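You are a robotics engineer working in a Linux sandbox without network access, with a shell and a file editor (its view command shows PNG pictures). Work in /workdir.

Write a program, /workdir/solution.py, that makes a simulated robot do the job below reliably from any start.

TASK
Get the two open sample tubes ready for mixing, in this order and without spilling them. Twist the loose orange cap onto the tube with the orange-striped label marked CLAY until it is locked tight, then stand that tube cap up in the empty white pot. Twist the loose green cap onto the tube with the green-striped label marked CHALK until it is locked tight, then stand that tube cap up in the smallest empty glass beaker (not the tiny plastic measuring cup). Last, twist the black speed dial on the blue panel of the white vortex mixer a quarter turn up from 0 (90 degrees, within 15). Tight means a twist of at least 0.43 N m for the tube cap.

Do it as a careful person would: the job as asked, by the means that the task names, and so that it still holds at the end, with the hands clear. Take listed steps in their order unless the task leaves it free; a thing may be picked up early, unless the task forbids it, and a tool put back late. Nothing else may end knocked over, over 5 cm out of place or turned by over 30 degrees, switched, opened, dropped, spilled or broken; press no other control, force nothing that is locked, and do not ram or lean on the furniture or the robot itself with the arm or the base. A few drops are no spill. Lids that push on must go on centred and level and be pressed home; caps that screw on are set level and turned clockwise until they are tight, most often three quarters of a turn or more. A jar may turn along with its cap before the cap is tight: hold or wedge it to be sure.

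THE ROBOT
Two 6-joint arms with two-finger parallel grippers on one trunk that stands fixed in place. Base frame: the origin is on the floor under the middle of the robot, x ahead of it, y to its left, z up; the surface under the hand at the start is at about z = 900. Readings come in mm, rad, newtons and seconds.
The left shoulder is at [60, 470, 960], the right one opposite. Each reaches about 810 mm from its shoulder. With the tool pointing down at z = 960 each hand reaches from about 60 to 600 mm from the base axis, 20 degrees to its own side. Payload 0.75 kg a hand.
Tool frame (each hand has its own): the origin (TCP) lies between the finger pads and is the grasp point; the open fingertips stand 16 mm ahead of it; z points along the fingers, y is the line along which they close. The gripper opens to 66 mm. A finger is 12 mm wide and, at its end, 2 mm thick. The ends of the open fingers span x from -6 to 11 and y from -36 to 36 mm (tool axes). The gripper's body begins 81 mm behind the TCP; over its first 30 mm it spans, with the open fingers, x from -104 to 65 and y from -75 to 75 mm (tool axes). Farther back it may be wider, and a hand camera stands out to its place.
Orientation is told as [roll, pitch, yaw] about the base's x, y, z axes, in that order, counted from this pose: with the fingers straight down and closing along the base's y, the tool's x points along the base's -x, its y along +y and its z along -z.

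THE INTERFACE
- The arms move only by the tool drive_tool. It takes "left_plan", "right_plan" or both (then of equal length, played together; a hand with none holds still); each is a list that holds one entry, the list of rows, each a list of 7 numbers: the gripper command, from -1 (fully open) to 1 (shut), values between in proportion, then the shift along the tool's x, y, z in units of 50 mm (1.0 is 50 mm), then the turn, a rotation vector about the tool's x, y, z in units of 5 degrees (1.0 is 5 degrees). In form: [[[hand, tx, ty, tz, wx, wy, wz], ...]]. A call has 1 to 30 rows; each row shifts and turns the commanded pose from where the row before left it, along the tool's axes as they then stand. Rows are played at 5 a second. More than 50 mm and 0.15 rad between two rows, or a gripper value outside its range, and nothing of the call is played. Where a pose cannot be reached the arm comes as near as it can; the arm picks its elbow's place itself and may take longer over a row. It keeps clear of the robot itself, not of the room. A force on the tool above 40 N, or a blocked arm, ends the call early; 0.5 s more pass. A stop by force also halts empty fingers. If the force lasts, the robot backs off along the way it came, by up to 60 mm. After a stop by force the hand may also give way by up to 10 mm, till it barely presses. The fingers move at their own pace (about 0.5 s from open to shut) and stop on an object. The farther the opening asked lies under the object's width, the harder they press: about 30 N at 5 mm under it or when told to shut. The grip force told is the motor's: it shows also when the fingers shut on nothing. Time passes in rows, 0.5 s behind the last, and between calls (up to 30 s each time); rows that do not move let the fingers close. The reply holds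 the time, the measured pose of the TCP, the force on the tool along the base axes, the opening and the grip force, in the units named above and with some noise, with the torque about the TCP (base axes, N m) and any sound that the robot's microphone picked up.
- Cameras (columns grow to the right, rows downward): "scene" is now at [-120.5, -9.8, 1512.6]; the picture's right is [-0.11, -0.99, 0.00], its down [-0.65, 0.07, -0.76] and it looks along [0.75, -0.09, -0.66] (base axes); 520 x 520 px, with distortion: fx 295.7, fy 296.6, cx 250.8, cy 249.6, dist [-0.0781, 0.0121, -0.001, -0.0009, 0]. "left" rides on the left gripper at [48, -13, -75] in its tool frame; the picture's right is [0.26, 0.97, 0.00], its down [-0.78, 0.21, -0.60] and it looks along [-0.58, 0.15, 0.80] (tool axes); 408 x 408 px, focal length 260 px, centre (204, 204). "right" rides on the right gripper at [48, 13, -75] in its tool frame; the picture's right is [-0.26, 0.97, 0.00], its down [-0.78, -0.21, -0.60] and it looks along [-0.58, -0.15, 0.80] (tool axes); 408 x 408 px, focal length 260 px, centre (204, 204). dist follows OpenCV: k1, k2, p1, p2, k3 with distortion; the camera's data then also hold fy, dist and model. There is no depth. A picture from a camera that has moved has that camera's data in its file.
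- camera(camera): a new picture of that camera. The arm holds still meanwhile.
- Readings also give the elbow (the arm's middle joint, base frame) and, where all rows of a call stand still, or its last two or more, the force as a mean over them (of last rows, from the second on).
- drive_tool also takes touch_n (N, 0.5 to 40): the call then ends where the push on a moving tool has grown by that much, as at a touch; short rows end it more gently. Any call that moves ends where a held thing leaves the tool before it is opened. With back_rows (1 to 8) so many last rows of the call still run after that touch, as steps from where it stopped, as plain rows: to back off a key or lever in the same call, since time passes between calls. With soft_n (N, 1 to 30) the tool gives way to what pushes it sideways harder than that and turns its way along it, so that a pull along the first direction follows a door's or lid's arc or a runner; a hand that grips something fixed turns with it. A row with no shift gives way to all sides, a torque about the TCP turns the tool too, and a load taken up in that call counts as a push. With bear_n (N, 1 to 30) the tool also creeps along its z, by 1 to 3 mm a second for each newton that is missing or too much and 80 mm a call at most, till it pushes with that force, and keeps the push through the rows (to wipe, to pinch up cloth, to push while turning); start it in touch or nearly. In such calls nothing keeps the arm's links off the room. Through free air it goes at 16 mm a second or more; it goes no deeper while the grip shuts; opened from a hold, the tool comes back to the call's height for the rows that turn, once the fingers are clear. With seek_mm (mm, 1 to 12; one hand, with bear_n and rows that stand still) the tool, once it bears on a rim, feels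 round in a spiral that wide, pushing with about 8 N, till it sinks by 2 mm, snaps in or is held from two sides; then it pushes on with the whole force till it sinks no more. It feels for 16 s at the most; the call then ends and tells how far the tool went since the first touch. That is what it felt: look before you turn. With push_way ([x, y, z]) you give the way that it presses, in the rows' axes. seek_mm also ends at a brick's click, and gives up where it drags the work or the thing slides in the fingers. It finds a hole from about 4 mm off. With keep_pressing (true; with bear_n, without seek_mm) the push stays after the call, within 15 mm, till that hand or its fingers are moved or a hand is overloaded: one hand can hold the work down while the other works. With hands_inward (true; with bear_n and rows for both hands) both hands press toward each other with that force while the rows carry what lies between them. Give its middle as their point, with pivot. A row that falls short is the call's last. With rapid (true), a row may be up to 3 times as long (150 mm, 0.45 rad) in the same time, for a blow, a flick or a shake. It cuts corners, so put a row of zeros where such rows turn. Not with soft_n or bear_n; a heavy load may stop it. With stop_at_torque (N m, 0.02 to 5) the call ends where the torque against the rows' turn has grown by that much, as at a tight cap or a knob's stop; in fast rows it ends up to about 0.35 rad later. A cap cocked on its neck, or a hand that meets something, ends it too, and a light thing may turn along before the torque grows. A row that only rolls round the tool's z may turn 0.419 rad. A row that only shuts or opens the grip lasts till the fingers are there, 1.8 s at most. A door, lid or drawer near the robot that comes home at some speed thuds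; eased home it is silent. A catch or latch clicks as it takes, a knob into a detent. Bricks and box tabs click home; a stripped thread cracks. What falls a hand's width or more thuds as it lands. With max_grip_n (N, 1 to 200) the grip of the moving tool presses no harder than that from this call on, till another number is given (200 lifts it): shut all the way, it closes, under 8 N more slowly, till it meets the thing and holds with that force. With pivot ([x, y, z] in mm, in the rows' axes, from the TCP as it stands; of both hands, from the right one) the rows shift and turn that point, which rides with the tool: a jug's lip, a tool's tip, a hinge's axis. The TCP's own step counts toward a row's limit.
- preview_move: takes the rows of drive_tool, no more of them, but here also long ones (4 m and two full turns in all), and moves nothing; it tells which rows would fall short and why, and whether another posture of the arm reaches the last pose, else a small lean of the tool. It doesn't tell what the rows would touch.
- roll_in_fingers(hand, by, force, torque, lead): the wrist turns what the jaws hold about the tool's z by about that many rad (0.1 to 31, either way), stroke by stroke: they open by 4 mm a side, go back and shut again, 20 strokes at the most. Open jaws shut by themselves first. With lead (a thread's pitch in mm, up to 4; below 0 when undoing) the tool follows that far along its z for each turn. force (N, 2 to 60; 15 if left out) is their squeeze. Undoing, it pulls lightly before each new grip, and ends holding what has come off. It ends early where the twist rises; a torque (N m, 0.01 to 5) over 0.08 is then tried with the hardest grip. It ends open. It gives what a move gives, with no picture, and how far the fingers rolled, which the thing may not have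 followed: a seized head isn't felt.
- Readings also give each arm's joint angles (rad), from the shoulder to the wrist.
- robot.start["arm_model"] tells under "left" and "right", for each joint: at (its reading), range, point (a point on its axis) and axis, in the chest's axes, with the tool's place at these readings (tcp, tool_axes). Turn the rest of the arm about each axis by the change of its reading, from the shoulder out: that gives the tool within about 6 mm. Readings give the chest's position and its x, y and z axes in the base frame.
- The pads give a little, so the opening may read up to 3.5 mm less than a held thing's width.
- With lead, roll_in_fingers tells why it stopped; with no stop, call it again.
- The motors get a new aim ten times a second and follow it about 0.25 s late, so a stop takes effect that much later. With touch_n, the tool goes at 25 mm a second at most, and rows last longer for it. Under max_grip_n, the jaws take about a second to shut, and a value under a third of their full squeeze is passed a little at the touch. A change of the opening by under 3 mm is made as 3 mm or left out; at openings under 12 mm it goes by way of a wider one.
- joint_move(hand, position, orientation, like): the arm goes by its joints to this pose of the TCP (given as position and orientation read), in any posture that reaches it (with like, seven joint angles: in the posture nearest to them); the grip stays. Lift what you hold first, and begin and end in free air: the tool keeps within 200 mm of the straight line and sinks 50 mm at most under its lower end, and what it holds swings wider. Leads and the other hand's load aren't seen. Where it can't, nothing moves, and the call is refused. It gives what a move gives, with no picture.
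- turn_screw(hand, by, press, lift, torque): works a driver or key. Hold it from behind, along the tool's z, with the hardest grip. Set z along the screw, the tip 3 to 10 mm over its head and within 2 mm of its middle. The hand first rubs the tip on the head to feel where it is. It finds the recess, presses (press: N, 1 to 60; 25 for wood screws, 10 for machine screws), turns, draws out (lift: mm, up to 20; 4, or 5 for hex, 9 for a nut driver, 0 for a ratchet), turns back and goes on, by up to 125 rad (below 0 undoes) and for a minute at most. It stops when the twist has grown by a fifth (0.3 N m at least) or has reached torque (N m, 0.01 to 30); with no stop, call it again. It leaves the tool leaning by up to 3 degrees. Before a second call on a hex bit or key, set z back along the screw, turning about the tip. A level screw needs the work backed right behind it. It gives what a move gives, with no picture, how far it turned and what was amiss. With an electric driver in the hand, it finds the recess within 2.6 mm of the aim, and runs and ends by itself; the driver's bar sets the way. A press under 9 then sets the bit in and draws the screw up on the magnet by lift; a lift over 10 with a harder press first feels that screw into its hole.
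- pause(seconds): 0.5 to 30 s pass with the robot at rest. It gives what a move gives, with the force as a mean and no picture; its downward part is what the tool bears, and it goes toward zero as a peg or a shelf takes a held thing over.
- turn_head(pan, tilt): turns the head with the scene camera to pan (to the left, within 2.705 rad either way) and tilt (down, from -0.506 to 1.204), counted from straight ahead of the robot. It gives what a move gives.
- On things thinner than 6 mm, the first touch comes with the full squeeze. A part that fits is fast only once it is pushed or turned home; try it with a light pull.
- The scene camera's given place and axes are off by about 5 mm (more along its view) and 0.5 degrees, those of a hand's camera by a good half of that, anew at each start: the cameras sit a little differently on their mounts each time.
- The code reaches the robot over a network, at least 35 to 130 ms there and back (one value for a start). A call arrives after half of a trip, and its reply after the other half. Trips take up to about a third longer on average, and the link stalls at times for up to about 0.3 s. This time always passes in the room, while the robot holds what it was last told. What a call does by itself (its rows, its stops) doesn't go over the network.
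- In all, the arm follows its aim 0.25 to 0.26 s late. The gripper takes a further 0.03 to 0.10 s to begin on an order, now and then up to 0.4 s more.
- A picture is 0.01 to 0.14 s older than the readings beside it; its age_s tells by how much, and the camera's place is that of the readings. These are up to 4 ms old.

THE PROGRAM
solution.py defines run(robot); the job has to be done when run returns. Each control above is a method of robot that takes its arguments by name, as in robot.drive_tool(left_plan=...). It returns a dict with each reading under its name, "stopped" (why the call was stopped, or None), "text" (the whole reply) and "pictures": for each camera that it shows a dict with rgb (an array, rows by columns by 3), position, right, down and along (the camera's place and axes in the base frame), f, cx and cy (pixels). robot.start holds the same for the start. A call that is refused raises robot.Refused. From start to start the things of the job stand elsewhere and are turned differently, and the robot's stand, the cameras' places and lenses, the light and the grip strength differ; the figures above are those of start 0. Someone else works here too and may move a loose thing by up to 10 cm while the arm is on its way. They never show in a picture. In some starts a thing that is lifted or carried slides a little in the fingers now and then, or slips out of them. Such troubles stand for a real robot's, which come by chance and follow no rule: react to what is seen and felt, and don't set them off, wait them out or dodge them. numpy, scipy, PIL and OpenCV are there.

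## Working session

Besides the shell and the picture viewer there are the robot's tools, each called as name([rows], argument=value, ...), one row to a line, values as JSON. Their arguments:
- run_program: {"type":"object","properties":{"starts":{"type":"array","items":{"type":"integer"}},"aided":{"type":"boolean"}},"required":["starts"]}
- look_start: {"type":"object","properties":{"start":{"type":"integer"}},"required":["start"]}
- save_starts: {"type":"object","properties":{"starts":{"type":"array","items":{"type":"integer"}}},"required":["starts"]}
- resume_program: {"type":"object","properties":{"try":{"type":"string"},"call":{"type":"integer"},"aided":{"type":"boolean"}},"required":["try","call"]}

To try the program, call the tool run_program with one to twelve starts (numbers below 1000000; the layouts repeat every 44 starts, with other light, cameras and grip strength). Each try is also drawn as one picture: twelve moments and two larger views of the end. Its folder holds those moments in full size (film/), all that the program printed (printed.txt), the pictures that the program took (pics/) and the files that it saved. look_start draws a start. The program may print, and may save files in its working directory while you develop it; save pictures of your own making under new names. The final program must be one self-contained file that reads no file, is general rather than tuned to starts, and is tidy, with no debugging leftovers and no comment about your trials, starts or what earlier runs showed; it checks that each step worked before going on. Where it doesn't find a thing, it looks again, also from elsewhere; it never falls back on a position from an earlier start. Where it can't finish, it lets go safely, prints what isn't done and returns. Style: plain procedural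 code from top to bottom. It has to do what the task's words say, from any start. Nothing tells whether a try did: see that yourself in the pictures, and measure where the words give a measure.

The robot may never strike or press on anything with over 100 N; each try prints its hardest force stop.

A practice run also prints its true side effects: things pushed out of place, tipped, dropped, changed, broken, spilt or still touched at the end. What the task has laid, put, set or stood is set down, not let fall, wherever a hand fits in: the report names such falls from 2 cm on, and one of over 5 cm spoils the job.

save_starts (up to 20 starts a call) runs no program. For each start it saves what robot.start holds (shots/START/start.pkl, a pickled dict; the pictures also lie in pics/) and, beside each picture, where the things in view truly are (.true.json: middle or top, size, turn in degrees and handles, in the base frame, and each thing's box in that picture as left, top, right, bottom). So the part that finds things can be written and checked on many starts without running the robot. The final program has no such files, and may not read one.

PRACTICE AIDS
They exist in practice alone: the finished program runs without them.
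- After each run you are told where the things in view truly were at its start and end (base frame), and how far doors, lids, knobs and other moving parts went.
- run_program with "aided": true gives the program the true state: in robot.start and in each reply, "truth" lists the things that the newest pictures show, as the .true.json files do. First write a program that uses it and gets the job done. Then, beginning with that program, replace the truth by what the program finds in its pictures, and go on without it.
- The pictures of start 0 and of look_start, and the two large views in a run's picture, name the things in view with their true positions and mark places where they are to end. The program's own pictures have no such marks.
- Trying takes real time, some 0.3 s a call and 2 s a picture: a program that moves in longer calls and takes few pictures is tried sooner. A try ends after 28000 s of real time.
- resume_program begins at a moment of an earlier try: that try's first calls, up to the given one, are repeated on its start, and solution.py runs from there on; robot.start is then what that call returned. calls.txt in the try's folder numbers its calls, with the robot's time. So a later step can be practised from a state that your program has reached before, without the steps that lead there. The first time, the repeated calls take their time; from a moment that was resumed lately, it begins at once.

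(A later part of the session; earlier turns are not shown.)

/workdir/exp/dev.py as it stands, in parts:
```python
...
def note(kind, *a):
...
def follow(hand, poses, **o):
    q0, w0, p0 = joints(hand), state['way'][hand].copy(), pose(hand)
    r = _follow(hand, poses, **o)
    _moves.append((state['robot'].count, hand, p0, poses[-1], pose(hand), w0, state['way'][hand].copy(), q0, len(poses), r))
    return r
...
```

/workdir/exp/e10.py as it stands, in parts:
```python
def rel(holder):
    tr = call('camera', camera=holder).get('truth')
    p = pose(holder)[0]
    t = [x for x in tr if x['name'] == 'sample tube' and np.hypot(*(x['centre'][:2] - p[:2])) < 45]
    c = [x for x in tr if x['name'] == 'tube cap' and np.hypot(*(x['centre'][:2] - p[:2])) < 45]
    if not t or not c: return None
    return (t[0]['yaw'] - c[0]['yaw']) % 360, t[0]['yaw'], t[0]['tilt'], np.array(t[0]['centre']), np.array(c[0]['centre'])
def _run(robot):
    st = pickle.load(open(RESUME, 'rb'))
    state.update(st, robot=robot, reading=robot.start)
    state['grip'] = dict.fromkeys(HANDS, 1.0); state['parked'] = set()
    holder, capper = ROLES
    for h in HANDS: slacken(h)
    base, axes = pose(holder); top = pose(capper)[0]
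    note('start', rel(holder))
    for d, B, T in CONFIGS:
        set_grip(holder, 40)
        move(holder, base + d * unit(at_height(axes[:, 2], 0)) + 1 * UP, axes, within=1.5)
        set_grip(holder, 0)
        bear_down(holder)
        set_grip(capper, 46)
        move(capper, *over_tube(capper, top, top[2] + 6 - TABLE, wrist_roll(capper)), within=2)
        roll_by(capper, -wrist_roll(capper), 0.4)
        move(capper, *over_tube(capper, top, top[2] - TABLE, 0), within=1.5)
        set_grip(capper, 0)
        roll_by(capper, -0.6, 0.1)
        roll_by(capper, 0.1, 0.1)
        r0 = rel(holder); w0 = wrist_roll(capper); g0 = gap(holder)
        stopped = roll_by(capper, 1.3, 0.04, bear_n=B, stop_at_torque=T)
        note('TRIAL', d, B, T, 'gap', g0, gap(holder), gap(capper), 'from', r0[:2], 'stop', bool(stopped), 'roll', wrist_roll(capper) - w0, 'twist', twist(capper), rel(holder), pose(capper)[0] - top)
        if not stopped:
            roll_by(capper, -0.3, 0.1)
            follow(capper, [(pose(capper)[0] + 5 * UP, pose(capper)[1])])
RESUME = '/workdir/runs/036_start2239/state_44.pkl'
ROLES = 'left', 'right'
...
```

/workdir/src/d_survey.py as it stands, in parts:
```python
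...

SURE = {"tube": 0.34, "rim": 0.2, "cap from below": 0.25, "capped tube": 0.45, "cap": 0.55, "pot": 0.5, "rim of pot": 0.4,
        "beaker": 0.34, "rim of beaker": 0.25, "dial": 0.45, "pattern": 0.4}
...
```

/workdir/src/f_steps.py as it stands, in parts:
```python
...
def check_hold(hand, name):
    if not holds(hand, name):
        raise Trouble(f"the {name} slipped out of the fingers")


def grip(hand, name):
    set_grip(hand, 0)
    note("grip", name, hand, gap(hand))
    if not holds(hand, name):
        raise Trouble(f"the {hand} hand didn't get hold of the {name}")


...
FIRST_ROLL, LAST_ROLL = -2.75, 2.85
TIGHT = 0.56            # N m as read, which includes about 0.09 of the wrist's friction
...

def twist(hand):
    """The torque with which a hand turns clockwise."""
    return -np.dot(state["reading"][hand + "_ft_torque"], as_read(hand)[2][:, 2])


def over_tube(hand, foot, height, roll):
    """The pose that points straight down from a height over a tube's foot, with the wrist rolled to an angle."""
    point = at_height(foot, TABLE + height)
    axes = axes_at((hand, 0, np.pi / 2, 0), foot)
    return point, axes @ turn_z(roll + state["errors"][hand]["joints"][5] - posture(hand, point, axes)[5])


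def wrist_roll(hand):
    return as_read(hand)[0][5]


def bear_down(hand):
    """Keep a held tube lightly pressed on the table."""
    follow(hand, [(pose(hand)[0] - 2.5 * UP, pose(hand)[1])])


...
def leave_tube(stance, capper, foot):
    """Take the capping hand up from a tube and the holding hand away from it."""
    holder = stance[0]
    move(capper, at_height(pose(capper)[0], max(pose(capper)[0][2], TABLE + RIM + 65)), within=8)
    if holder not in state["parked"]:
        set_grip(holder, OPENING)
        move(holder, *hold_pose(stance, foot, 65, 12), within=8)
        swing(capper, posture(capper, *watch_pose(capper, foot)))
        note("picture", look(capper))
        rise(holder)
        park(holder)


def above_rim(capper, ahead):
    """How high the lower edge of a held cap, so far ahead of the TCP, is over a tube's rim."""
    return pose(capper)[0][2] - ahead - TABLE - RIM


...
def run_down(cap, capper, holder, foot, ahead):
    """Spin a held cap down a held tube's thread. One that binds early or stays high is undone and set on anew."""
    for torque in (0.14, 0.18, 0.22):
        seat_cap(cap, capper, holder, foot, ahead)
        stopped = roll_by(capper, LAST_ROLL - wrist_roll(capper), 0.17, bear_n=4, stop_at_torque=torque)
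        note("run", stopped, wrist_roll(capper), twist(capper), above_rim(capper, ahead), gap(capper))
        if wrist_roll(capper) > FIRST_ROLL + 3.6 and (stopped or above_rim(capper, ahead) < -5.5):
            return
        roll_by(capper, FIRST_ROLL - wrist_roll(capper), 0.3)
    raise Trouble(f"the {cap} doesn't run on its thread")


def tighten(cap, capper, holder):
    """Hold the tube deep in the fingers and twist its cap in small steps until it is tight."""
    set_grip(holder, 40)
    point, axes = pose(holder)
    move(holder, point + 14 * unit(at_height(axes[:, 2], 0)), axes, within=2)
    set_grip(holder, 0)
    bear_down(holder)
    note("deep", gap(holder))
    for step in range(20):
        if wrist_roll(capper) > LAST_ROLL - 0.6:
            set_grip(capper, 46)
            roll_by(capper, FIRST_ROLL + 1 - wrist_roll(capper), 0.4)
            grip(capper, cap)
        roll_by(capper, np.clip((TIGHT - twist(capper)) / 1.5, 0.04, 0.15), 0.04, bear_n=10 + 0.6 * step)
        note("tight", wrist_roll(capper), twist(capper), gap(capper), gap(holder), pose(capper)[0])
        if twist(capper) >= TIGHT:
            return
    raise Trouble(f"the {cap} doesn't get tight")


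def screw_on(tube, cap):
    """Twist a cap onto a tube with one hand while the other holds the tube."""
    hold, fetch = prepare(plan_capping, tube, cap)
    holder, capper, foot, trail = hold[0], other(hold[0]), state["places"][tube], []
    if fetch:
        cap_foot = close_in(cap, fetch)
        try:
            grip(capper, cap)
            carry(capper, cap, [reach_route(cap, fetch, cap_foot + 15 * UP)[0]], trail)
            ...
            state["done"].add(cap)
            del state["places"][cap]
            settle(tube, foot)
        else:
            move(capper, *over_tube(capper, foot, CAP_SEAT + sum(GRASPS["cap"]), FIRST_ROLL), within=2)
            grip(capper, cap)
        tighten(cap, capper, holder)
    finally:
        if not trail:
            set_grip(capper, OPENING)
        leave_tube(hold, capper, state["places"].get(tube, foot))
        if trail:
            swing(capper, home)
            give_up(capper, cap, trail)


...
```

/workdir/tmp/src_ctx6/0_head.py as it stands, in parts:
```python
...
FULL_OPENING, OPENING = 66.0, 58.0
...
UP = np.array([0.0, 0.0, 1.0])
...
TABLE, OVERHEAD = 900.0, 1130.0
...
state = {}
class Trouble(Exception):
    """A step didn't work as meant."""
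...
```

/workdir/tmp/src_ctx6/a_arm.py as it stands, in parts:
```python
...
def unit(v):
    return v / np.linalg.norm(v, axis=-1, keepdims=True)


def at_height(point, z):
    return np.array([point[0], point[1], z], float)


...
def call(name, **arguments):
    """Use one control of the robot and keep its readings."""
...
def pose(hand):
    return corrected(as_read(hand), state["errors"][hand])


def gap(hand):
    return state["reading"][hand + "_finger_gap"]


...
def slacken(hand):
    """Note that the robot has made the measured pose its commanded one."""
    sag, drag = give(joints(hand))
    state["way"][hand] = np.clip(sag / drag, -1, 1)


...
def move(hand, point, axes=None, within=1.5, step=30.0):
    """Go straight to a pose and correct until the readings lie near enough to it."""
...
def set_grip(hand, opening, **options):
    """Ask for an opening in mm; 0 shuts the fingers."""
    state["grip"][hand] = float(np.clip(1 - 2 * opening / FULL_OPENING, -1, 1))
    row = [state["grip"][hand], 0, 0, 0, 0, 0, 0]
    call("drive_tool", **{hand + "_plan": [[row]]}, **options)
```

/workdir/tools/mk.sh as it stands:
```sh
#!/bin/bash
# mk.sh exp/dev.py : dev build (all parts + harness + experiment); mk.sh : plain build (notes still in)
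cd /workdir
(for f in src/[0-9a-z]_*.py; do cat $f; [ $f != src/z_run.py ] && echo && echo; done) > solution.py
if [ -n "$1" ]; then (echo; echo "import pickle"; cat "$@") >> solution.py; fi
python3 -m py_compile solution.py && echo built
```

```bash
cd /workdir; python3 - <<'EOF'
p='src/f_steps.py'; s=open(p).read()
def sub(a,b,new):
    global s
    i=s.index(a); j=s.index(b,i); s=s[:i]+new+s[j:]
sub('TIGHT = ','def twist(','''TIGHT = 0.5             # N m, a little over what the job asks for
WRIST_FRICTION = 0.09


def roll_by(hand, angle, pace, delay=0, **options):
    """Turn a hand clockwise about its fingers' axis, after some rows at rest; gives why it was stopped."""
    count = min(int(abs(angle) / pace) + 1, 30 - delay)
    steps = [0] * delay + [np.degrees(angle / count) / 5] * count
    rows = [[state["grip"][hand], 0, 0, 0, 0, 0, step] for step in steps]
    stopped = call("drive_tool", **{hand + "_plan": [rows]}, **options)["stopped"]
    if options:
        slacken(hand)
    return stopped or ""


''')
sub('def tighten(','def screw_on(','''def ease_off(hand):
    """Stop pressing down, so that the hand doesn't sink when it opens."""
    follow(hand, [(pose(hand)[0] + 2 * UP, pose(hand)[1])])


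def wind_back(hand, cap):
    """Take a new grip on a cap, with the wrist wound back for more twisting."""
    point = pose(hand)[0]
    set_grip(hand, 54)
    move(hand, *over_tube(hand, point, point[2] + 8 - TABLE, wrist_roll(hand)), within=2)
    roll_by(hand, -wrist_roll(hand), 0.4)
    move(hand, *over_tube(hand, point, point[2] - TABLE, 0))
    grip(hand, cap)


def tighten(cap, capper, holder):
    """Hold a tube deep in the fingers, press it on the table and slowly twist its cap until the torque says tight."""
    point, axes = pose(holder)
    for push in (19, 21, 23, 25, 25):
        set_grip(holder, 40)
        move(holder, point + 14 * unit(at_height(axes[:, 2], 0)), axes, within=2)
        set_grip(holder, 0)
        bear_down(holder)
        if wrist_roll(capper) > LAST_ROLL - 0.55:
            ease_off(capper)
            wind_back(capper, cap)
        stopped = roll_by(capper, min(0.9, LAST_ROLL - wrist_roll(capper)), 0.04, delay=5, bear_n=push, stop_at_torque=TIGHT)
        note("tight", stopped[:45], wrist_roll(capper), twist(capper), gap(capper), gap(holder), pose(capper)[0], np.array(state["reading"][capper + "_ft_force"]))
        check_hold(capper, cap)
        if "torque" in stopped or twist(capper) > TIGHT + WRIST_FRICTION:
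            return
    raise Trouble(f"the {cap} doesn't get tight")


''')
s=s.replace('''        if not trail:
            set_grip(capper, OPENING)
        leave_tube''','''        if not trail:
            ease_off(capper)
            set_grip(capper, OPENING)
        leave_tube''')
s=s.replace('''(stopped or above_rim(capper, ahead) < -5.5)''','''("torque" in stopped or above_rim(capper, ahead) < -5.5)''')
open(p,'w').write(s)
p='src/d_survey.py'; s=open(p).read()
s=s.replace('"capped tube": 0.45','"capped tube": 0.26')
open(p,'w').write(s)
s=open('exp/e10.py').read()
i=s.index('    for d, B, T in'); j=s.index('RESUME =')
s=s[:i]+'''    for k in range(5):
        tighten('orange cap', capper, holder)
        note('TRIAL', rel(holder))
        ease_off(capper)
        z = pose(capper)[0][2]
        if k == 4: break
        if k == 0: LAST_ROLL = 2.3
        if k == 2: LAST_ROLL = 0.5
        if k == 3: LAST_ROLL = 2.85
        roll_by(capper, -0.22 if k < 3 else -1.5, 0.1)
        set_grip(holder, 40)
        move(holder, base, axes)
        set_grip(holder, 0)
        note('TRIAL loose', rel(holder))
    set_grip(capper, OPENING)
    note('TRIAL open', pose(capper)[0][2] - z)
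    move(capper, pose(capper)[0] + 40 * UP, within=8)
    set_grip(holder, OPENING)
'''+s[j:]
s=s.replace('def _run(robot):\n','def _run(robot):\n    global LAST_ROLL\n')
open('exp/e11.py','w').write(s)
EOF
tools/mk.sh exp/dev.py exp/e11.py
```

```text
built
```

resume_program(try="036_start2239", call=127, aided=true)

```text
start 2239: the program ran to its end; ended at 360 s after 89 calls; force stops 0; side effects: none; picture: runs/038_start2239/film.png
truly, at the start (base frame, mm): sample tube middle [511.0, -253.0, 955.0], turned -59.0 degrees; rod pot middle [623.0, -297.0, 945.0], turned -149.0 degrees; sample tube middle [486.0, -74.0, 955.0], turned -75.0 degrees; small beaker middle [713.0, -156.0, 936.0], turned 99.0 degrees; vortex speed dial middle [643.0, 8.0, 953.0], turned to 0.0 degrees (shut 0.0, open 180.0); tube cap middle [400.0, -240.0, 906.0], turned -90.0 degrees; tube cap middle [400.0, -80.0, 906.0], turned -90.0 degrees; beaker with blue crystals middle [630.0, 435.0, 947.0], turned -90.0 degrees; heat dial middle [609.0, 320.0, 951.0], turned to 0.0 degrees (shut 0.0, open 180.0); tube cap middle [391.0, -640.0, 993.0], turned -110.0 degrees; large beaker middle [645.0, 540.0, 956.0], turned -90.0 degrees; glass beaker middle [458.0, -587.0, 945.0], turned -115.0 degrees; measuring cup middle [592.0, -445.0, 919.0], turned -90.0 degrees; sample tube middle [391.0, -640.0, 948.0], turned -110.0 degrees
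truly, at the end (base frame, mm): sample tube middle [384.0, -148.0, 955.0], turned 2.0 degrees; rod pot middle [623.0, -297.0, 945.0], turned -149.0 degrees; sample tube middle [486.0, -74.0, 955.0], turned -75.0 degrees; small beaker middle [713.0, -156.0, 936.0], turned 99.0 degrees; vortex speed dial middle [643.0, 8.0, 953.0], turned to 0.0 degrees (shut 0.0, open 180.0); tube cap middle [384.0, -147.0, 1007.0], turned 172.0 degrees; tube cap middle [400.0, -80.0, 906.0], turned -90.0 degrees; measuring cup middle [592.0, -445.0, 919.0], turned -90.0 degrees; vortex mixer middle [708.0, 30.0, 941.0], turned -90.0 degrees; vortex cup middle [723.0, 30.0, 994.0], slid to -0.0 (shut 0.0, open 4.0); dial middle [810.0, -220.0, 948.0], turned to 0.0 degrees (shut 0.0, open 355.0); glass beaker middle [458.0, -587.0, 945.0], turned -115.0 degrees; computer mouse middle [740.0, -428.0, 919.0], turned -10.0 degrees; stir dial middle [609.0, 220.0, 951.0], turned to 0.0 degrees (shut 0.0, open 180.0)
truly, parts that move: vortex speed dial turns from 0 (shut) to 180 (open) degrees: 0 at the start, 0 to 0 on the way, 0 at the end; heat dial turns from 0 (shut) to 180 (open) degrees: 0 at the start, 0 to 0 on the way, 0 at the end; vortex cup slides from 0 (shut) to 4 (open) mm: -0 at the start, -0 to -0 on the way, -0 at the end; dial turns from 0 (shut) to 355 (open) degrees: 0 at the start, 0 to 0 on the way, 0 at the end; stir dial turns from 0 (shut) to 180 (open) degrees: 0 at the start, 0 to 0 on the way, 0 at the end; syringe drawer slides from 0 (shut) to 340 (open) mm: 0 at the start, 0 to 0 on the way, 0 at the end
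```

```bash
cd /workdir; d=$(ls -d runs/038*); echo $d; grep -E "TRIAL|start|CRASH|tight|grip" $d/dbg.txt | cut -c1-220
```

```text
runs/038_start2239
1/263 start (182.00 -41.00 1 [375.,-156.,955.] [374.,-157.,1007.])
7/273 tight stopped in row 20 (right hand): the torque gr 2.43 -0.08 34.30 20.30 [369.4,-150.6,1019.3] [5.5,6.3,7.2]
8/273 TRIAL (190.00 -59.00 1 [374.,-154.,955.] [374.,-153.,1007.])
16/280 TRIAL loose (190.00 -46.00 2 [374.,-153.,958.] [373.,-152.,1010.])
29/293 grip orange cap right 34.30
30/297 tight stopped in row 14 (right hand): the torque gr 0.24 -0.18 34.30 20.30 [366.5,-149.6,1020.8] [4.7,4.7,5.6]
31/297 TRIAL (190.00 -59.00 1 [371.,-153.,955.] [371.,-152.,1007.])
38/303 TRIAL loose (190.00 -47.00 2 [373.,-152.,958.] [371.,-150.,1010.])
43/310 tight stopped in row 14 (right hand): the torque gr 0.27 -0.15 34.30 19.50 [370.5,-144.5,1020.1] [5.8,6.2,7.2]
44/310 TRIAL (190.00 -60.00 1 [375.,-147.,955.] [375.,-147.,1007.])
54/318 TRIAL loose (190.00 -47.00 2 [375.,-147.,958.] [375.,-145.,1010.])
67/331 grip orange cap right 34.30
68/335 tight stopped in row 14 (right hand): the torque gr 0.23 -0.11 34.30 18.70 [369.4,-143.1,1021.2] [5.5,5.6,5.9]
69/335 TRIAL (191.00 -59.00 2 [373.,-148.,955.] [373.,-146.,1007.])
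78/345 TRIAL loose (177.00 12.00 5 [378.,-147.,957.] [373.,-145.,1009.])
84/356 tight stopped in row 18 (right hand): the torque gr -0.88 0.03 34.30 19.10 [372.4,-138.8,1020.1] [4.9,6.9,6.5]
85/356 TRIAL (190.00 2.00 5 [380.,-145.,956.] [377.,-142.,1008.])
87/358 TRIAL open 0.51
```

```bash
cd /workdir; python3 - <<'EOF'
p='src/f_steps.py'; s=open(p).read()
s=s.replace('''    if holder not in state["parked"]:
        set_grip(holder, OPENING)
''','''    if holder not in state["parked"]:
        bear_down(holder)
        set_grip(holder, OPENING)
''')
open(p,'w').write(s)
EOF
cat > tools/sum.sh <<'EOF'
#!/bin/bash
# sum.sh 039 : one compact digest per start
for d in /workdir/runs/$1_start*; do echo "== $(basename $d)"; grep -E "TROUBLE|CRASH| tight | run | swing |standing|pointer|reply .*(force|blocked|left the|thud|crack)" $d/dbg.txt | sed -E 's/stopped in row ([0-9]+) \(([a-z]+) hand\): the torque gr[a-z ;]*/T\1 /' | cut -c1-${W:-110}; echo "slides $(grep -c ' slide ' $d/dbg.txt) steers $(grep -c ' steer ' $d/dbg.txt)"; done
EOF
chmod +x tools/sum.sh; tools/mk.sh exp/dev.py
```

```text
built
```

run_program(starts=[2254,2275,2283,2232,2235,2237,2241,2205], aided=true)

```text
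start 2254: the program ran to its end; ended at 609 s after 366 calls; force stops 1, the hardest at 40 N; side effects: none; picture: runs/039_start2254/film.png
truly, at the start (base frame, mm): sample tube middle [522.0, -289.0, 955.0], turned 66.0 degrees; rod pot middle [706.0, -129.0, 945.0], turned 14.0 degrees; sample tube middle [426.0, 75.0, 955.0], turned 180.0 degrees; small beaker middle [611.0, -28.0, 936.0], turned 18.0 degrees; vortex speed dial middle [643.0, 108.0, 953.0], turned to 0.0 degrees (shut 0.0, open 180.0); tube cap middle [391.0, -540.0, 993.0], turned -110.0 degrees; sample tube middle [391.0, -540.0, 948.0], turned -110.0 degrees; steel nut middle [419.0, -640.0, 902.0], turned -75.0 degrees; syringe tip cap middle [440.0, -722.0, 908.0], turned -90.0 degrees; glass beaker middle [458.0, -487.0, 945.0], turned -115.0 degrees; heat dial middle [609.0, 420.0, 951.0], turned to 0.0 degrees (shut 0.0, open 180.0); run key middle [564.0, -629.0, 945.0], slid to -0.0 (shut 0.0, open 2.0); stop key middle [564.0, -605.0, 945.0], slid to -0.0 (shut 0.0, open 2.0); volume key middle [564.0, -581.0, 945.0], slid to -0.0 (shut 0.0, open 2.0); beaker with blue crystals middle [630.0, 535.0, 947.0], turned -90.0 degrees; stir dial middle [609.0, 320.0, 951.0], turned to 0.0 degrees (shut 0.0, open 180.0)
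truly, at the end (base frame, mm): sample tube middle [705.0, -129.0, 959.0], turned 109.0 degrees; rod pot middle [706.0, -129.0, 945.0], turned 15.0 degrees; sample tube middle [612.0, -26.0, 959.0], turned 138.0 degrees; small beaker middle [611.0, -28.0, 936.0], turned 18.0 degrees; vortex speed dial middle [643.0, 108.0, 953.0], turned to 87.1 degrees (shut 0.0, open 180.0); tube cap middle [391.0, -540.0, 993.0], turned -110.0 degrees; sample tube middle [391.0, -540.0, 948.0], turned -110.0 degrees; glass beaker middle [458.0, -487.0, 945.0], turned -115.0 degrees; steel nut middle [419.0, -640.0, 902.0], turned -75.0 degrees; rate key middle [564.0, -557.0, 945.0], slid to -0.0 (shut 0.0, open 2.0); heat dial middle [609.0, 420.0, 951.0], turned to 0.0 degrees (shut 0.0, open 180.0); stir dial middle [609.0, 320.0, 951.0], turned to 0.0 degrees (shut 0.0, open 180.0); volume key middle [564.0, -581.0, 945.0], slid to -0.0 (shut 0.0, open 2.0); measuring cup middle [592.0, -345.0, 919.0], turned -90.0 degrees; stop key middle [564.0, -605.0, 945.0], slid to -0.0 (shut 0.0, open 2.0); run key middle [564.0, -629.0, 945.0], slid to -0.0 (shut 0.0, open 2.0)
truly, parts that move: vortex speed dial turns from 0 (shut) to 180 (open) degrees: 0 at the start, 0 to 87.1 on the way, 87.1 at the end; heat dial turns from 0 (shut) to 180 (open) degrees: 0 at the start, 0 to 0 on the way, 0 at the end; run key slides from 0 (shut) to 2 (open) mm: -0 at the start, -0 to -0 on the way, -0 at the end; stop key slides from 0 (shut) to 2 (open) mm: -0 at the start, -0 to -0 on the way, -0 at the end; volume key slides from 0 (shut) to 2 (open) mm: -0 at the start, -0 to -0 on the way, -0 at the end; stir dial turns from 0 (shut) to 180 (open) degrees: 0 at the start, 0 to 0 on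 the way, 0 at the end; rate key slides from 0 (shut) to 2 (open) mm: -0 at the start, -0 to -0 on the way, -0 at the end; vortex cup slides from 0 (shut) to 4 (open) mm: -0 at the start, -0 to -0 on the way, -0 at the end
Done.

start 2275: the program ran to its end; ended at 525 s after 300 calls; force stops 0; side effects: none; picture: runs/039_start2275/film.png
truly, at the start (base frame, mm): sample tube middle [432.0, -66.0, 955.0], turned -60.0 degrees; rod pot middle [693.0, -145.0, 945.0], turned -130.0 degrees; sample tube middle [425.0, 164.0, 955.0], turned -26.0 degrees; small beaker middle [568.0, -92.0, 936.0], turned 63.0 degrees; vortex speed dial middle [643.0, 108.0, 953.0], turned to 0.0 degrees (shut 0.0, open 180.0); tube cap middle [400.0, -140.0, 906.0], turned -90.0 degrees; tube cap middle [400.0, 20.0, 906.0], turned -90.0 degrees
truly, at the end (base frame, mm): sample tube middle [696.0, -142.0, 959.0], turned -90.0 degrees; rod pot middle [692.0, -146.0, 945.0], turned -129.0 degrees; sample tube middle [568.0, -90.0, 959.0], turned -47.0 degrees; small beaker middle [568.0, -92.0, 936.0], turned 63.0 degrees; vortex speed dial middle [642.0, 108.0, 953.0], turned to 91.1 degrees (shut 0.0, open 180.0); tube cap middle [391.0, -540.0, 993.0], turned -110.0 degrees; sample tube middle [391.0, -540.0, 948.0], turned -110.0 degrees; glass beaker middle [458.0, -487.0, 945.0], turned -115.0 degrees; rubber stopper middle [453.0, -503.0, 922.0], turned -90.0 degrees; heat dial middle [609.0, 420.0, 951.0], turned to 0.0 degrees (shut 0.0, open 180.0); steel nut middle [419.0, -640.0, 902.0], turned -75.0 degrees; stir dial middle [609.0, 320.0, 951.0], turned to 0.0 degrees (shut 0.0, open 180.0); rate key middle [564.0, -557.0, 945.0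], slid to -0.0 (shut 0.0, open 2.0); volume key middle [564.0, -581.0, 945.0], slid to -0.0 (shut 0.0, open 2.0); measuring cup middle [592.0, -345.0, 919.0], turned -90.0 degrees; stop key middle [564.0, -605.0, 945.0], slid to -0.0 (shut 0.0, open 2.0)
truly, parts that move: vortex speed dial turns from 0 (shut) to 180 (open) degrees: 0 at the start, 0 to 91.1 on the way, 91.1 at the end; heat dial turns from 0 (shut) to 180 (open) degrees: 0 at the start, 0 to 0 on the way, 0 at the end; stir dial turns from 0 (shut) to 180 (open) degrees: 0 at the start, 0 to 0 on the way, 0 at the end; rate key slides from 0 (shut) to 2 (open) mm: -0 at the start, -0 to -0 on the way, -0 at the end; volume key slides from 0 (shut) to 2 (open) mm: -0 at the start, -0 to -0 on the way, -0 at the end; stop key slides from 0 (shut) to 2 (open) mm: -0 at the start, -0 to -0 on the way, -0 at the end; vortex cup slides from 0 (shut) to 4 (open) mm: -0 at the start, -0 to -0 on the way, -0 at the end; dial turns from 0 (shut) to 355 (open) degrees: 0 at the start, 0 to 0 on the way, 0 at the end
Done.

start 2283: the program ran to its end; ended at 678 s after 384 calls; force stops 1, the hardest at 40 N; side effects: none; picture: runs/039_start2283/film.png
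truly, at the start (base frame, mm): sample tube middle [511.0, -253.0, 955.0], turned -59.0 degrees; rod pot middle [623.0, -297.0, 945.0], turned -149.0 degrees; sample tube middle [486.0, -74.0, 955.0], turned -75.0 degrees; small beaker middle [713.0, -156.0, 936.0], turned 99.0 degrees; vortex speed dial middle [643.0, 8.0, 953.0], turned to 0.0 degrees (shut 0.0, open 180.0); tube cap middle [400.0, -240.0, 906.0], turned -90.0 degrees; tube cap middle [400.0, -80.0, 906.0], turned -90.0 degrees; beaker with blue crystals middle [630.0, 435.0, 947.0], turned -90.0 degrees; heat dial middle [609.0, 320.0, 951.0], turned to 0.0 degrees (shut 0.0, open 180.0); large beaker middle [645.0, 540.0, 956.0], turned -90.0 degrees
truly, at the end (base frame, mm): sample tube middle [627.0, -297.0, 959.0], turned -63.0 degrees; rod pot middle [623.0, -297.0, 945.0], turned -149.0 degrees; sample tube middle [716.0, -156.0, 959.0], turned -107.0 degrees; small beaker middle [713.0, -156.0, 936.0], turned 99.0 degrees; vortex speed dial middle [657.0, -14.0, 953.0], turned to 1.8 degrees (shut 0.0, open 180.0); tube cap middle [391.0, -640.0, 993.0], turned -110.0 degrees; sample tube middle [391.0, -640.0, 948.0], turned -110.0 degrees; glass beaker middle [458.0, -587.0, 945.0], turned -115.0 degrees; tube cap middle [627.0, -297.0, 1011.0], turned 102.0 degrees; heat dial middle [609.0, 320.0, 951.0], turned to 0.0 degrees (shut 0.0, open 180.0); measuring cup middle [592.0, -445.0, 919.0], turned -90.0 degrees; beaker with blue crystals middle [630.0, 435.0, 947.0], turned -90.0 degrees
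truly, parts that move: vortex speed dial turns from 0 (shut) to 180 (open) degrees: 0 at the start, 0 to 3.8 on the way, 1.8 at the end; heat dial turns from 0 (shut) to 180 (open) degrees: 0 at the start, 0 to 0 on the way, 0 at the end; stir dial turns from 0 (shut) to 180 (open) degrees: 0 at the start, 0 to 0 on the way, 0 at the end; vortex cup slides from 0 (shut) to 4 (open) mm: -0 at the start, -0 to -0 on the way, -0 at the end; dial turns from 0 (shut) to 355 (open) degrees: 0 at the start, 0 to 0 on the way, 0 at the end; rate key slides from 0 (shut) to 2 (open) mm: -0 at the start, -0 to -0 on the way, -0 at the end; volume key slides from 0 (shut) to 2 (open) mm: -0 at the start, -0 to -0 on the way, -0 at the end; syringe drawer slides from 0 (shut) to 340 (open) mm: 0 at the start, 0 to 0 on the way, 0 at the end
set_dial the left hand didn't get hold of the dial
set_dial the left hand didn't get hold of the dial
set_dial the dial isn't where it was
set_dial the right hand didn't get hold of the dial
set_dial the right hand didn't get hold of the dial
Not done: the dial isn't set

start 2232: the program ran to its end; ended at 581 s after 329 calls; force stops 1, the hardest at 40 N; side effects: none; picture: runs/039_start2232/film.png
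truly, at the start (base frame, mm): sample tube middle [340.0, -31.0, 955.0], turned -40.0 degrees; rod pot middle [510.0, -28.0, 945.0], turned 167.0 degrees; sample tube middle [484.0, 49.0, 955.0], turned 174.0 degrees; small beaker middle [666.0, -67.0, 936.0], turned 20.0 degrees; vortex speed dial middle [593.0, 158.0, 953.0], turned to 0.0 degrees (shut 0.0, open 180.0); tube cap middle [350.0, -90.0, 906.0], turned -90.0 degrees; tube cap middle [350.0, 70.0, 906.0], turned -90.0 degrees; tube cap middle [341.0, -490.0, 993.0], turned -110.0 degrees; measuring cup middle [542.0, -295.0, 919.0], turned -90.0 degrees; glass beaker middle [408.0, -437.0, 945.0], turned -115.0 degrees; sample tube middle [341.0, -490.0, 948.0], turned -110.0 degrees; stir dial middle [559.0, 370.0, 951.0], turned to 0.0 degrees (shut 0.0, open 180.0)
truly, at the end (base frame, mm): sample tube middle [510.0, -27.0, 959.0], turned -83.0 degrees; rod pot middle [510.0, -28.0, 945.0], turned 167.0 degrees; sample tube middle [666.0, -64.0, 959.0], turned 147.0 degrees; small beaker middle [666.0, -67.0, 936.0], turned 20.0 degrees; vortex speed dial middle [593.0, 158.0, 953.0], turned to 87.5 degrees (shut 0.0, open 180.0); tube cap middle [341.0, -490.0, 993.0], turned -110.0 degrees; sample tube middle [341.0, -490.0, 948.0], turned -110.0 degrees; glass beaker middle [408.0, -437.0, 945.0], turned -115.0 degrees; rubber stopper middle [403.0, -453.0, 922.0], turned -90.0 degrees; rate key middle [514.0, -507.0, 945.0], slid to -0.0 (shut 0.0, open 2.0); steel nut middle [369.0, -590.0, 902.0], turned -75.0 degrees; stir dial middle [559.0, 370.0, 951.0], turned to 0.0 degrees (shut 0.0, open 180.0); heat dial middle [559.0, 470.0, 951.0], turned to 0.0 degrees (shut 0.0, open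 180.0); measuring cup middle [542.0, -295.0, 919.0], turned -90.0 degrees; syringe tip cap middle [390.0, -672.0, 908.0], turned -90.0 degrees; beaker with blue crystals middle [580.0, 585.0, 947.0], turned -90.0 degrees
truly, parts that move: vortex speed dial turns from 0 (shut) to 180 (open) degrees: 0 at the start, 0 to 87.5 on the way, 87.5 at the end; stir dial turns from 0 (shut) to 180 (open) degrees: 0 at the start, 0 to 0 on the way, 0 at the end; heat dial turns from 0 (shut) to 180 (open) degrees: 0 at the start, 0 to 0 on the way, 0 at the end; rate key slides from 0 (shut) to 2 (open) mm: -0 at the start, -0 to -0 on the way, -0 at the end; vortex cup slides from 0 (shut) to 4 (open) mm: -0 at the start, -0 to -0 on the way, -0 at the end; volume key slides from 0 (shut) to 2 (open) mm: -0 at the start, -0 to -0 on the way, -0 at the end; stop key slides from 0 (shut) to 2 (open) mm: -0 at the start, -0 to -0 on the way, -0 at the end; run key slides from 0 (shut) to 2 (open) mm: -0 at the start, -0 to -0 on the way, -0 at the end
screw_on the right arm can't reach [ 331.  -27. 1075.]
Done.

start 2235: the program ran to its end; ended at 543 s after 298 calls; force stops 0; side effects: none; picture: runs/039_start2235/film.png
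truly, at the start (base frame, mm): sample tube middle [503.0, -167.0, 955.0], turned -167.0 degrees; rod pot middle [631.0, -251.0, 945.0], turned 159.0 degrees; sample tube middle [452.0, -104.0, 955.0], turned -106.0 degrees; small beaker middle [657.0, -160.0, 936.0], turned -100.0 degrees; vortex speed dial middle [593.0, 58.0, 953.0], turned to 0.0 degrees (shut 0.0, open 180.0); tube cap middle [350.0, -190.0, 906.0], turned -90.0 degrees; tube cap middle [350.0, -30.0, 906.0], turned -90.0 degrees; heat dial middle [559.0, 370.0, 951.0], turned to 0.0 degrees (shut 0.0, open 180.0); beaker with blue crystals middle [580.0, 485.0, 947.0], turned -90.0 degrees; large beaker middle [595.0, 590.0, 956.0], turned -90.0 degrees; stir dial middle [559.0, 270.0, 951.0], turned to 0.0 degrees (shut 0.0, open 180.0); measuring cup middle [542.0, -395.0, 919.0], turned -90.0 degrees; glass beaker middle [408.0, -537.0, 945.0], turned -115.0 degrees; tube cap middle [341.0, -590.0, 993.0], turned -110.0 degrees
truly, at the end (base frame, mm): sample tube middle [634.0, -249.0, 959.0], turned 158.0 degrees; rod pot middle [631.0, -251.0, 945.0], turned 159.0 degrees; sample tube middle [656.0, -158.0, 959.0], turned -145.0 degrees; small beaker middle [657.0, -160.0, 936.0], turned -100.0 degrees; vortex speed dial middle [593.0, 58.0, 953.0], turned to 87.2 degrees (shut 0.0, open 180.0); tube cap middle [341.0, -590.0, 993.0], turned -110.0 degrees; sample tube middle [341.0, -590.0, 948.0], turned -110.0 degrees; glass beaker middle [408.0, -537.0, 945.0], turned -115.0 degrees; rubber stopper middle [403.0, -553.0, 922.0], turned -90.0 degrees; heat dial middle [559.0, 370.0, 951.0], turned to 0.0 degrees (shut 0.0, open 180.0); measuring cup middle [542.0, -395.0,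 919.0], turned -90.0 degrees; stir dial middle [559.0, 270.0, 951.0], turned to 0.0 degrees (shut 0.0, open 180.0); rate key middle [514.0, -607.0, 945.0], slid to -0.0 (shut 0.0, open 2.0); beaker with blue crystals middle [580.0, 485.0, 947.0], turned -90.0 degrees; volume key middle [514.0, -631.0, 945.0], slid to -0.0 (shut 0.0, open 2.0); stop key middle [514.0, -655.0, 945.0], slid to -0.0 (shut 0.0, open 2.0)
truly, parts that move: vortex speed dial turns from 0 (shut) to 180 (open) degrees: 0 at the start, 0 to 87.2 on the way, 87.2 at the end; heat dial turns from 0 (shut) to 180 (open) degrees: 0 at the start, 0 to 0 on the way, 0 at the end; stir dial turns from 0 (shut) to 180 (open) degrees: 0 at the start, 0 to 0 on the way, 0 at the end; rate key slides from 0 (shut) to 2 (open) mm: -0 at the start, -0 to -0 on the way, -0 at the end; stop key slides from 0 (shut) to 2 (open) mm: -0 at the start, -0 to -0 on the way, -0 at the end; run key slides from 0 (shut) to 2 (open) mm: -0 at the start, -0 to -0 on the way, -0 at the end; vortex cup slides from 0 (shut) to 4 (open) mm: -0 at the start, -0 to -0 on the way, -0 at the end; volume key slides from 0 (shut) to 2 (open) mm: -0 at the start, -0 to -0 on the way, -0 at the end
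Done.

start 2237: the program ran to its end; ended at 811 s after 473 calls; force stops 0; side effects: none; picture: runs/039_start2237/film.png
truly, at the start (base frame, mm): sample tube middle [480.0, -240.0, 955.0], turned 80.0 degrees; rod pot middle [750.0, -206.0, 945.0], turned 90.0 degrees; sample tube middle [478.0, -71.0, 955.0], turned 29.0 degrees; small beaker middle [615.0, -84.0, 936.0], turned -110.0 degrees; vortex speed dial middle [643.0, 108.0, 953.0], turned to 0.0 degrees (shut 0.0, open 180.0); tube cap middle [400.0, -140.0, 906.0], turned -90.0 degrees; tube cap middle [400.0, 20.0, 906.0], turned -90.0 degrees; heat dial middle [609.0, 420.0, 951.0], turned to 0.0 degrees (shut 0.0, open 180.0); stir dial middle [609.0, 320.0, 951.0], turned to 0.0 degrees (shut 0.0, open 180.0); beaker with blue crystals middle [630.0, 535.0, 947.0], turned -90.0 degrees; large beaker middle [645.0, 640.0, 956.0], turned -90.0 degrees
truly, at the end (base frame, mm): sample tube middle [750.0, -207.0, 959.0], turned 97.0 degrees; rod pot middle [750.0, -206.0, 945.0], turned 90.0 degrees; sample tube middle [619.0, -84.0, 959.0], turned 1.0 degrees; small beaker middle [615.0, -84.0, 936.0], turned -110.0 degrees; vortex speed dial middle [643.0, 108.0, 953.0], turned to 0.0 degrees (shut 0.0, open 180.0); tube cap middle [391.0, -540.0, 993.0], turned -110.0 degrees; sample tube middle [391.0, -540.0, 948.0], turned -110.0 degrees; glass beaker middle [458.0, -487.0, 945.0], turned -115.0 degrees; rubber stopper middle [453.0, -503.0, 922.0], turned -90.0 degrees; heat dial middle [609.0, 420.0, 951.0], turned to 0.0 degrees (shut 0.0, open 180.0); steel nut middle [419.0, -640.0, 902.0], turned -75.0 degrees; stir dial middle [609.0, 320.0, 951.0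], turned to 0.0 degrees (shut 0.0, open 180.0); rate key middle [564.0, -557.0, 945.0], slid to -0.0 (shut 0.0, open 2.0); volume key middle [564.0, -581.0, 945.0], slid to -0.0 (shut 0.0, open 2.0); measuring cup middle [592.0, -345.0, 919.0], turned -90.0 degrees; stop key middle [564.0, -605.0, 945.0], slid to -0.0 (shut 0.0, open 2.0)
truly, parts that move: vortex speed dial turns from 0 (shut) to 180 (open) degrees: 0 at the start, 0 to 0 on the way, 0 at the end; heat dial turns from 0 (shut) to 180 (open) degrees: 0 at the start, 0 to 0 on the way, 0 at the end; stir dial turns from 0 (shut) to 180 (open) degrees: 0 at the start, 0 to 0 on the way, 0 at the end; rate key slides from 0 (shut) to 2 (open) mm: -0 at the start, -0 to -0 on the way, -0 at the end; volume key slides from 0 (shut) to 2 (open) mm: -0 at the start, -0 to -0 on the way, -0 at the end; stop key slides from 0 (shut) to 2 (open) mm: -0 at the start, -0 to -0 on the way, -0 at the end; run key slides from 0 (shut) to 2 (open) mm: -0 at the start, -0 to -0 on the way, -0 at the end; vortex cup slides from 0 (shut) to 4 (open) mm: -0 at the start, -0 to -0 on the way, -0 at the end
screw_on the orange cap won't go over the tube's mouth
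set_dial the dial isn't where it was
set_dial the dial isn't where it was
set_dial the dial isn't where it was
set_dial the dial isn't where it was
set_dial the dial isn't where it was
Not done: the dial isn't set

start 2241: the program ran to its end; ended at 796 s after 435 calls; force stops 4, the hardest at 40 N; side effects: none; picture: runs/039_start2241/film.png
truly, at the start (base frame, mm): sample tube middle [409.0, -18.0, 955.0], turned 169.0 degrees; rod pot middle [569.0, 7.0, 945.0], turned 103.0 degrees; sample tube middle [357.0, 39.0, 955.0], turned -120.0 degrees; small beaker middle [670.0, -74.0, 936.0], turned 13.0 degrees; vortex speed dial middle [593.0, 208.0, 953.0], turned to 0.0 degrees (shut 0.0, open 180.0); tube cap middle [350.0, 120.0, 906.0], turned -90.0 degrees; tube cap middle [350.0, -40.0, 906.0], turned -90.0 degrees; tube cap middle [341.0, -440.0, 993.0], turned -110.0 degrees; glass beaker middle [408.0, -387.0, 945.0], turned -115.0 degrees; measuring cup middle [542.0, -245.0, 919.0], turned -90.0 degrees; sample tube middle [341.0, -440.0, 948.0], turned -110.0 degrees; vortex cup middle [673.0, 230.0, 994.0], slid to -0.0 (shut 0.0, open 4.0); stir dial middle [559.0, 420.0, 951.0], turned to 0.0 degrees (shut 0.0, open 180.0); vortex mixer middle [658.0, 230.0, 941.0], turned -90.0 degrees
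truly, at the end (base frame, mm): sample tube middle [571.0, 4.0, 959.0], turned 178.0 degrees; rod pot middle [569.0, 7.0, 945.0], turned 103.0 degrees; sample tube middle [673.0, -71.0, 959.0], turned 139.0 degrees; small beaker middle [670.0, -74.0, 936.0], turned 13.0 degrees; vortex speed dial middle [593.0, 208.0, 953.0], turned to 0.0 degrees (shut 0.0, open 180.0); tube cap middle [341.0, -440.0, 993.0], turned -110.0 degrees; sample tube middle [341.0, -440.0, 948.0], turned -110.0 degrees; glass beaker middle [408.0, -387.0, 945.0], turned -115.0 degrees; rubber stopper middle [403.0, -404.0, 922.0], turned -90.0 degrees; steel nut middle [369.0, -540.0, 902.0], turned -75.0 degrees; rate key middle [514.0, -457.0, 945.0], slid to -0.0 (shut 0.0, open 2.0); volume key middle [514.0, -481.0, 945.0], slid to -0.0 (shut 0.0, open 2.0); stop key middle [514.0, -505.0, 945.0], slid to -0.0 (shut 0.0, open 2.0); stir dial middle [559.0, 420.0, 951.0], turned to 0.0 degrees (shut 0.0, open 180.0); run key middle [514.0, -529.0, 945.0], slid to -0.0 (shut 0.0, open 2.0); heat dial middle [559.0, 520.0, 951.0], turned to 0.0 degrees (shut 0.0, open 180.0)
truly, parts that move: vortex speed dial turns from 0 (shut) to 180 (open) degrees: 0 at the start, 0 to 0 on the way, 0 at the end; vortex cup slides from 0 (shut) to 4 (open) mm: -0 at the start, -0 to -0 on the way, -0 at the end; stir dial turns from 0 (shut) to 180 (open) degrees: 0 at the start, 0 to 0 on the way, 0 at the end; heat dial turns from 0 (shut) to 180 (open) degrees: 0 at the start, 0 to 0 on the way, 0 at the end; rate key slides from 0 (shut) to 2 (open) mm: -0 at the start, -0 to -0 on the way, -0 at the end; volume key slides from 0 (shut) to 2 (open) mm: -0 at the start, -0 to -0 on the way,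 -0 at the end; stop key slides from 0 (shut) to 2 (open) mm: -0 at the start, -0 to -0 on the way, -0 at the end; run key slides from 0 (shut) to 2 (open) mm: -0 at the start, -0 to -0 on the way, -0 at the end
screw_on the green cap doesn't get tight
set_dial the dial isn't where it was
set_dial the dial isn't where it was
set_dial the dial isn't where it was
set_dial the dial isn't where it was
set_dial the dial isn't where it was
Not done: the dial isn't set

start 2205: the program ran to its end; ended at 574 s after 316 calls; force stops 2, the hardest at 40 N; side effects: none; picture: runs/039_start2205/film.png
truly, at the start (base frame, mm): sample tube middle [423.0, -36.0, 955.0], turned 33.0 degrees; rod pot middle [606.0, -153.0, 945.0], turned -174.0 degrees; sample tube middle [434.0, 65.0, 955.0], turned 123.0 degrees; small beaker middle [599.0, 59.0, 936.0], turned 135.0 degrees; vortex speed dial middle [593.0, 158.0, 953.0], turned to 0.0 degrees (shut 0.0, open 180.0); tube cap middle [350.0, -90.0, 906.0], turned -90.0 degrees; tube cap middle [350.0, 70.0, 906.0], turned -90.0 degrees; measuring cup middle [542.0, -295.0, 919.0], turned -90.0 degrees; glass beaker middle [408.0, -437.0, 945.0], turned -115.0 degrees; stir dial middle [559.0, 370.0, 951.0], turned to 0.0 degrees (shut 0.0, open 180.0)
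truly, at the end (base frame, mm): sample tube middle [607.0, -151.0, 959.0], turned 5.0 degrees; rod pot middle [606.0, -153.0, 945.0], turned -174.0 degrees; sample tube middle [597.0, 57.0, 959.0], turned 86.0 degrees; small beaker middle [599.0, 59.0, 936.0], turned 136.0 degrees; vortex speed dial middle [593.0, 157.0, 953.0], turned to 86.6 degrees (shut 0.0, open 180.0); tube cap middle [341.0, -490.0, 993.0], turned -110.0 degrees; sample tube middle [341.0, -490.0, 948.0], turned -110.0 degrees; glass beaker middle [408.0, -437.0, 945.0], turned -115.0 degrees; rubber stopper middle [403.0, -454.0, 922.0], turned -90.0 degrees; steel nut middle [369.0, -590.0, 902.0], turned -75.0 degrees; stir dial middle [559.0, 370.0, 951.0], turned to 0.0 degrees (shut 0.0, open 180.0); heat dial middle [559.0, 470.0, 951.0], turned to 0.0 degrees (shut 0.0, open 180.0); stop key middle [514.0, -555.0, 945.0], slid to -0.0 (shut 0.0, open 2.0); run key middle [514.0, -579.0, 945.0], slid to -0.0 (shut 0.0, open 2.0); measuring cup middle [542.0, -295.0, 919.0], turned -90.0 degrees; syringe tip cap middle [390.0, -672.0, 908.0], turned -90.0 degrees
truly, parts that move: vortex speed dial turns from 0 (shut) to 180 (open) degrees: 0 at the start, 0 to 86.6 on the way, 86.6 at the end; stir dial turns from 0 (shut) to 180 (open) degrees: 0 at the start, 0 to 0 on the way, 0 at the end; heat dial turns from 0 (shut) to 180 (open) degrees: 0 at the start, 0 to 0 on the way, 0 at the end; vortex cup slides from 0 (shut) to 4 (open) mm: -0 at the start, -0 to -0 on the way, -0 at the end; rate key slides from 0 (shut) to 2 (open) mm: -0 at the start, -0 to -0 on the way, -0 at the end; volume key slides from 0 (shut) to 2 (open) mm: -0 at the start, -0 to -0 on the way, -0 at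 the end; stop key slides from 0 (shut) to 2 (open) mm: -0 at the start, -0 to -0 on the way, -0 at the end; run key slides from 0 (shut) to 2 (open) mm: -0 at the start, -0 to -0 on the way, -0 at the end
Done.
```

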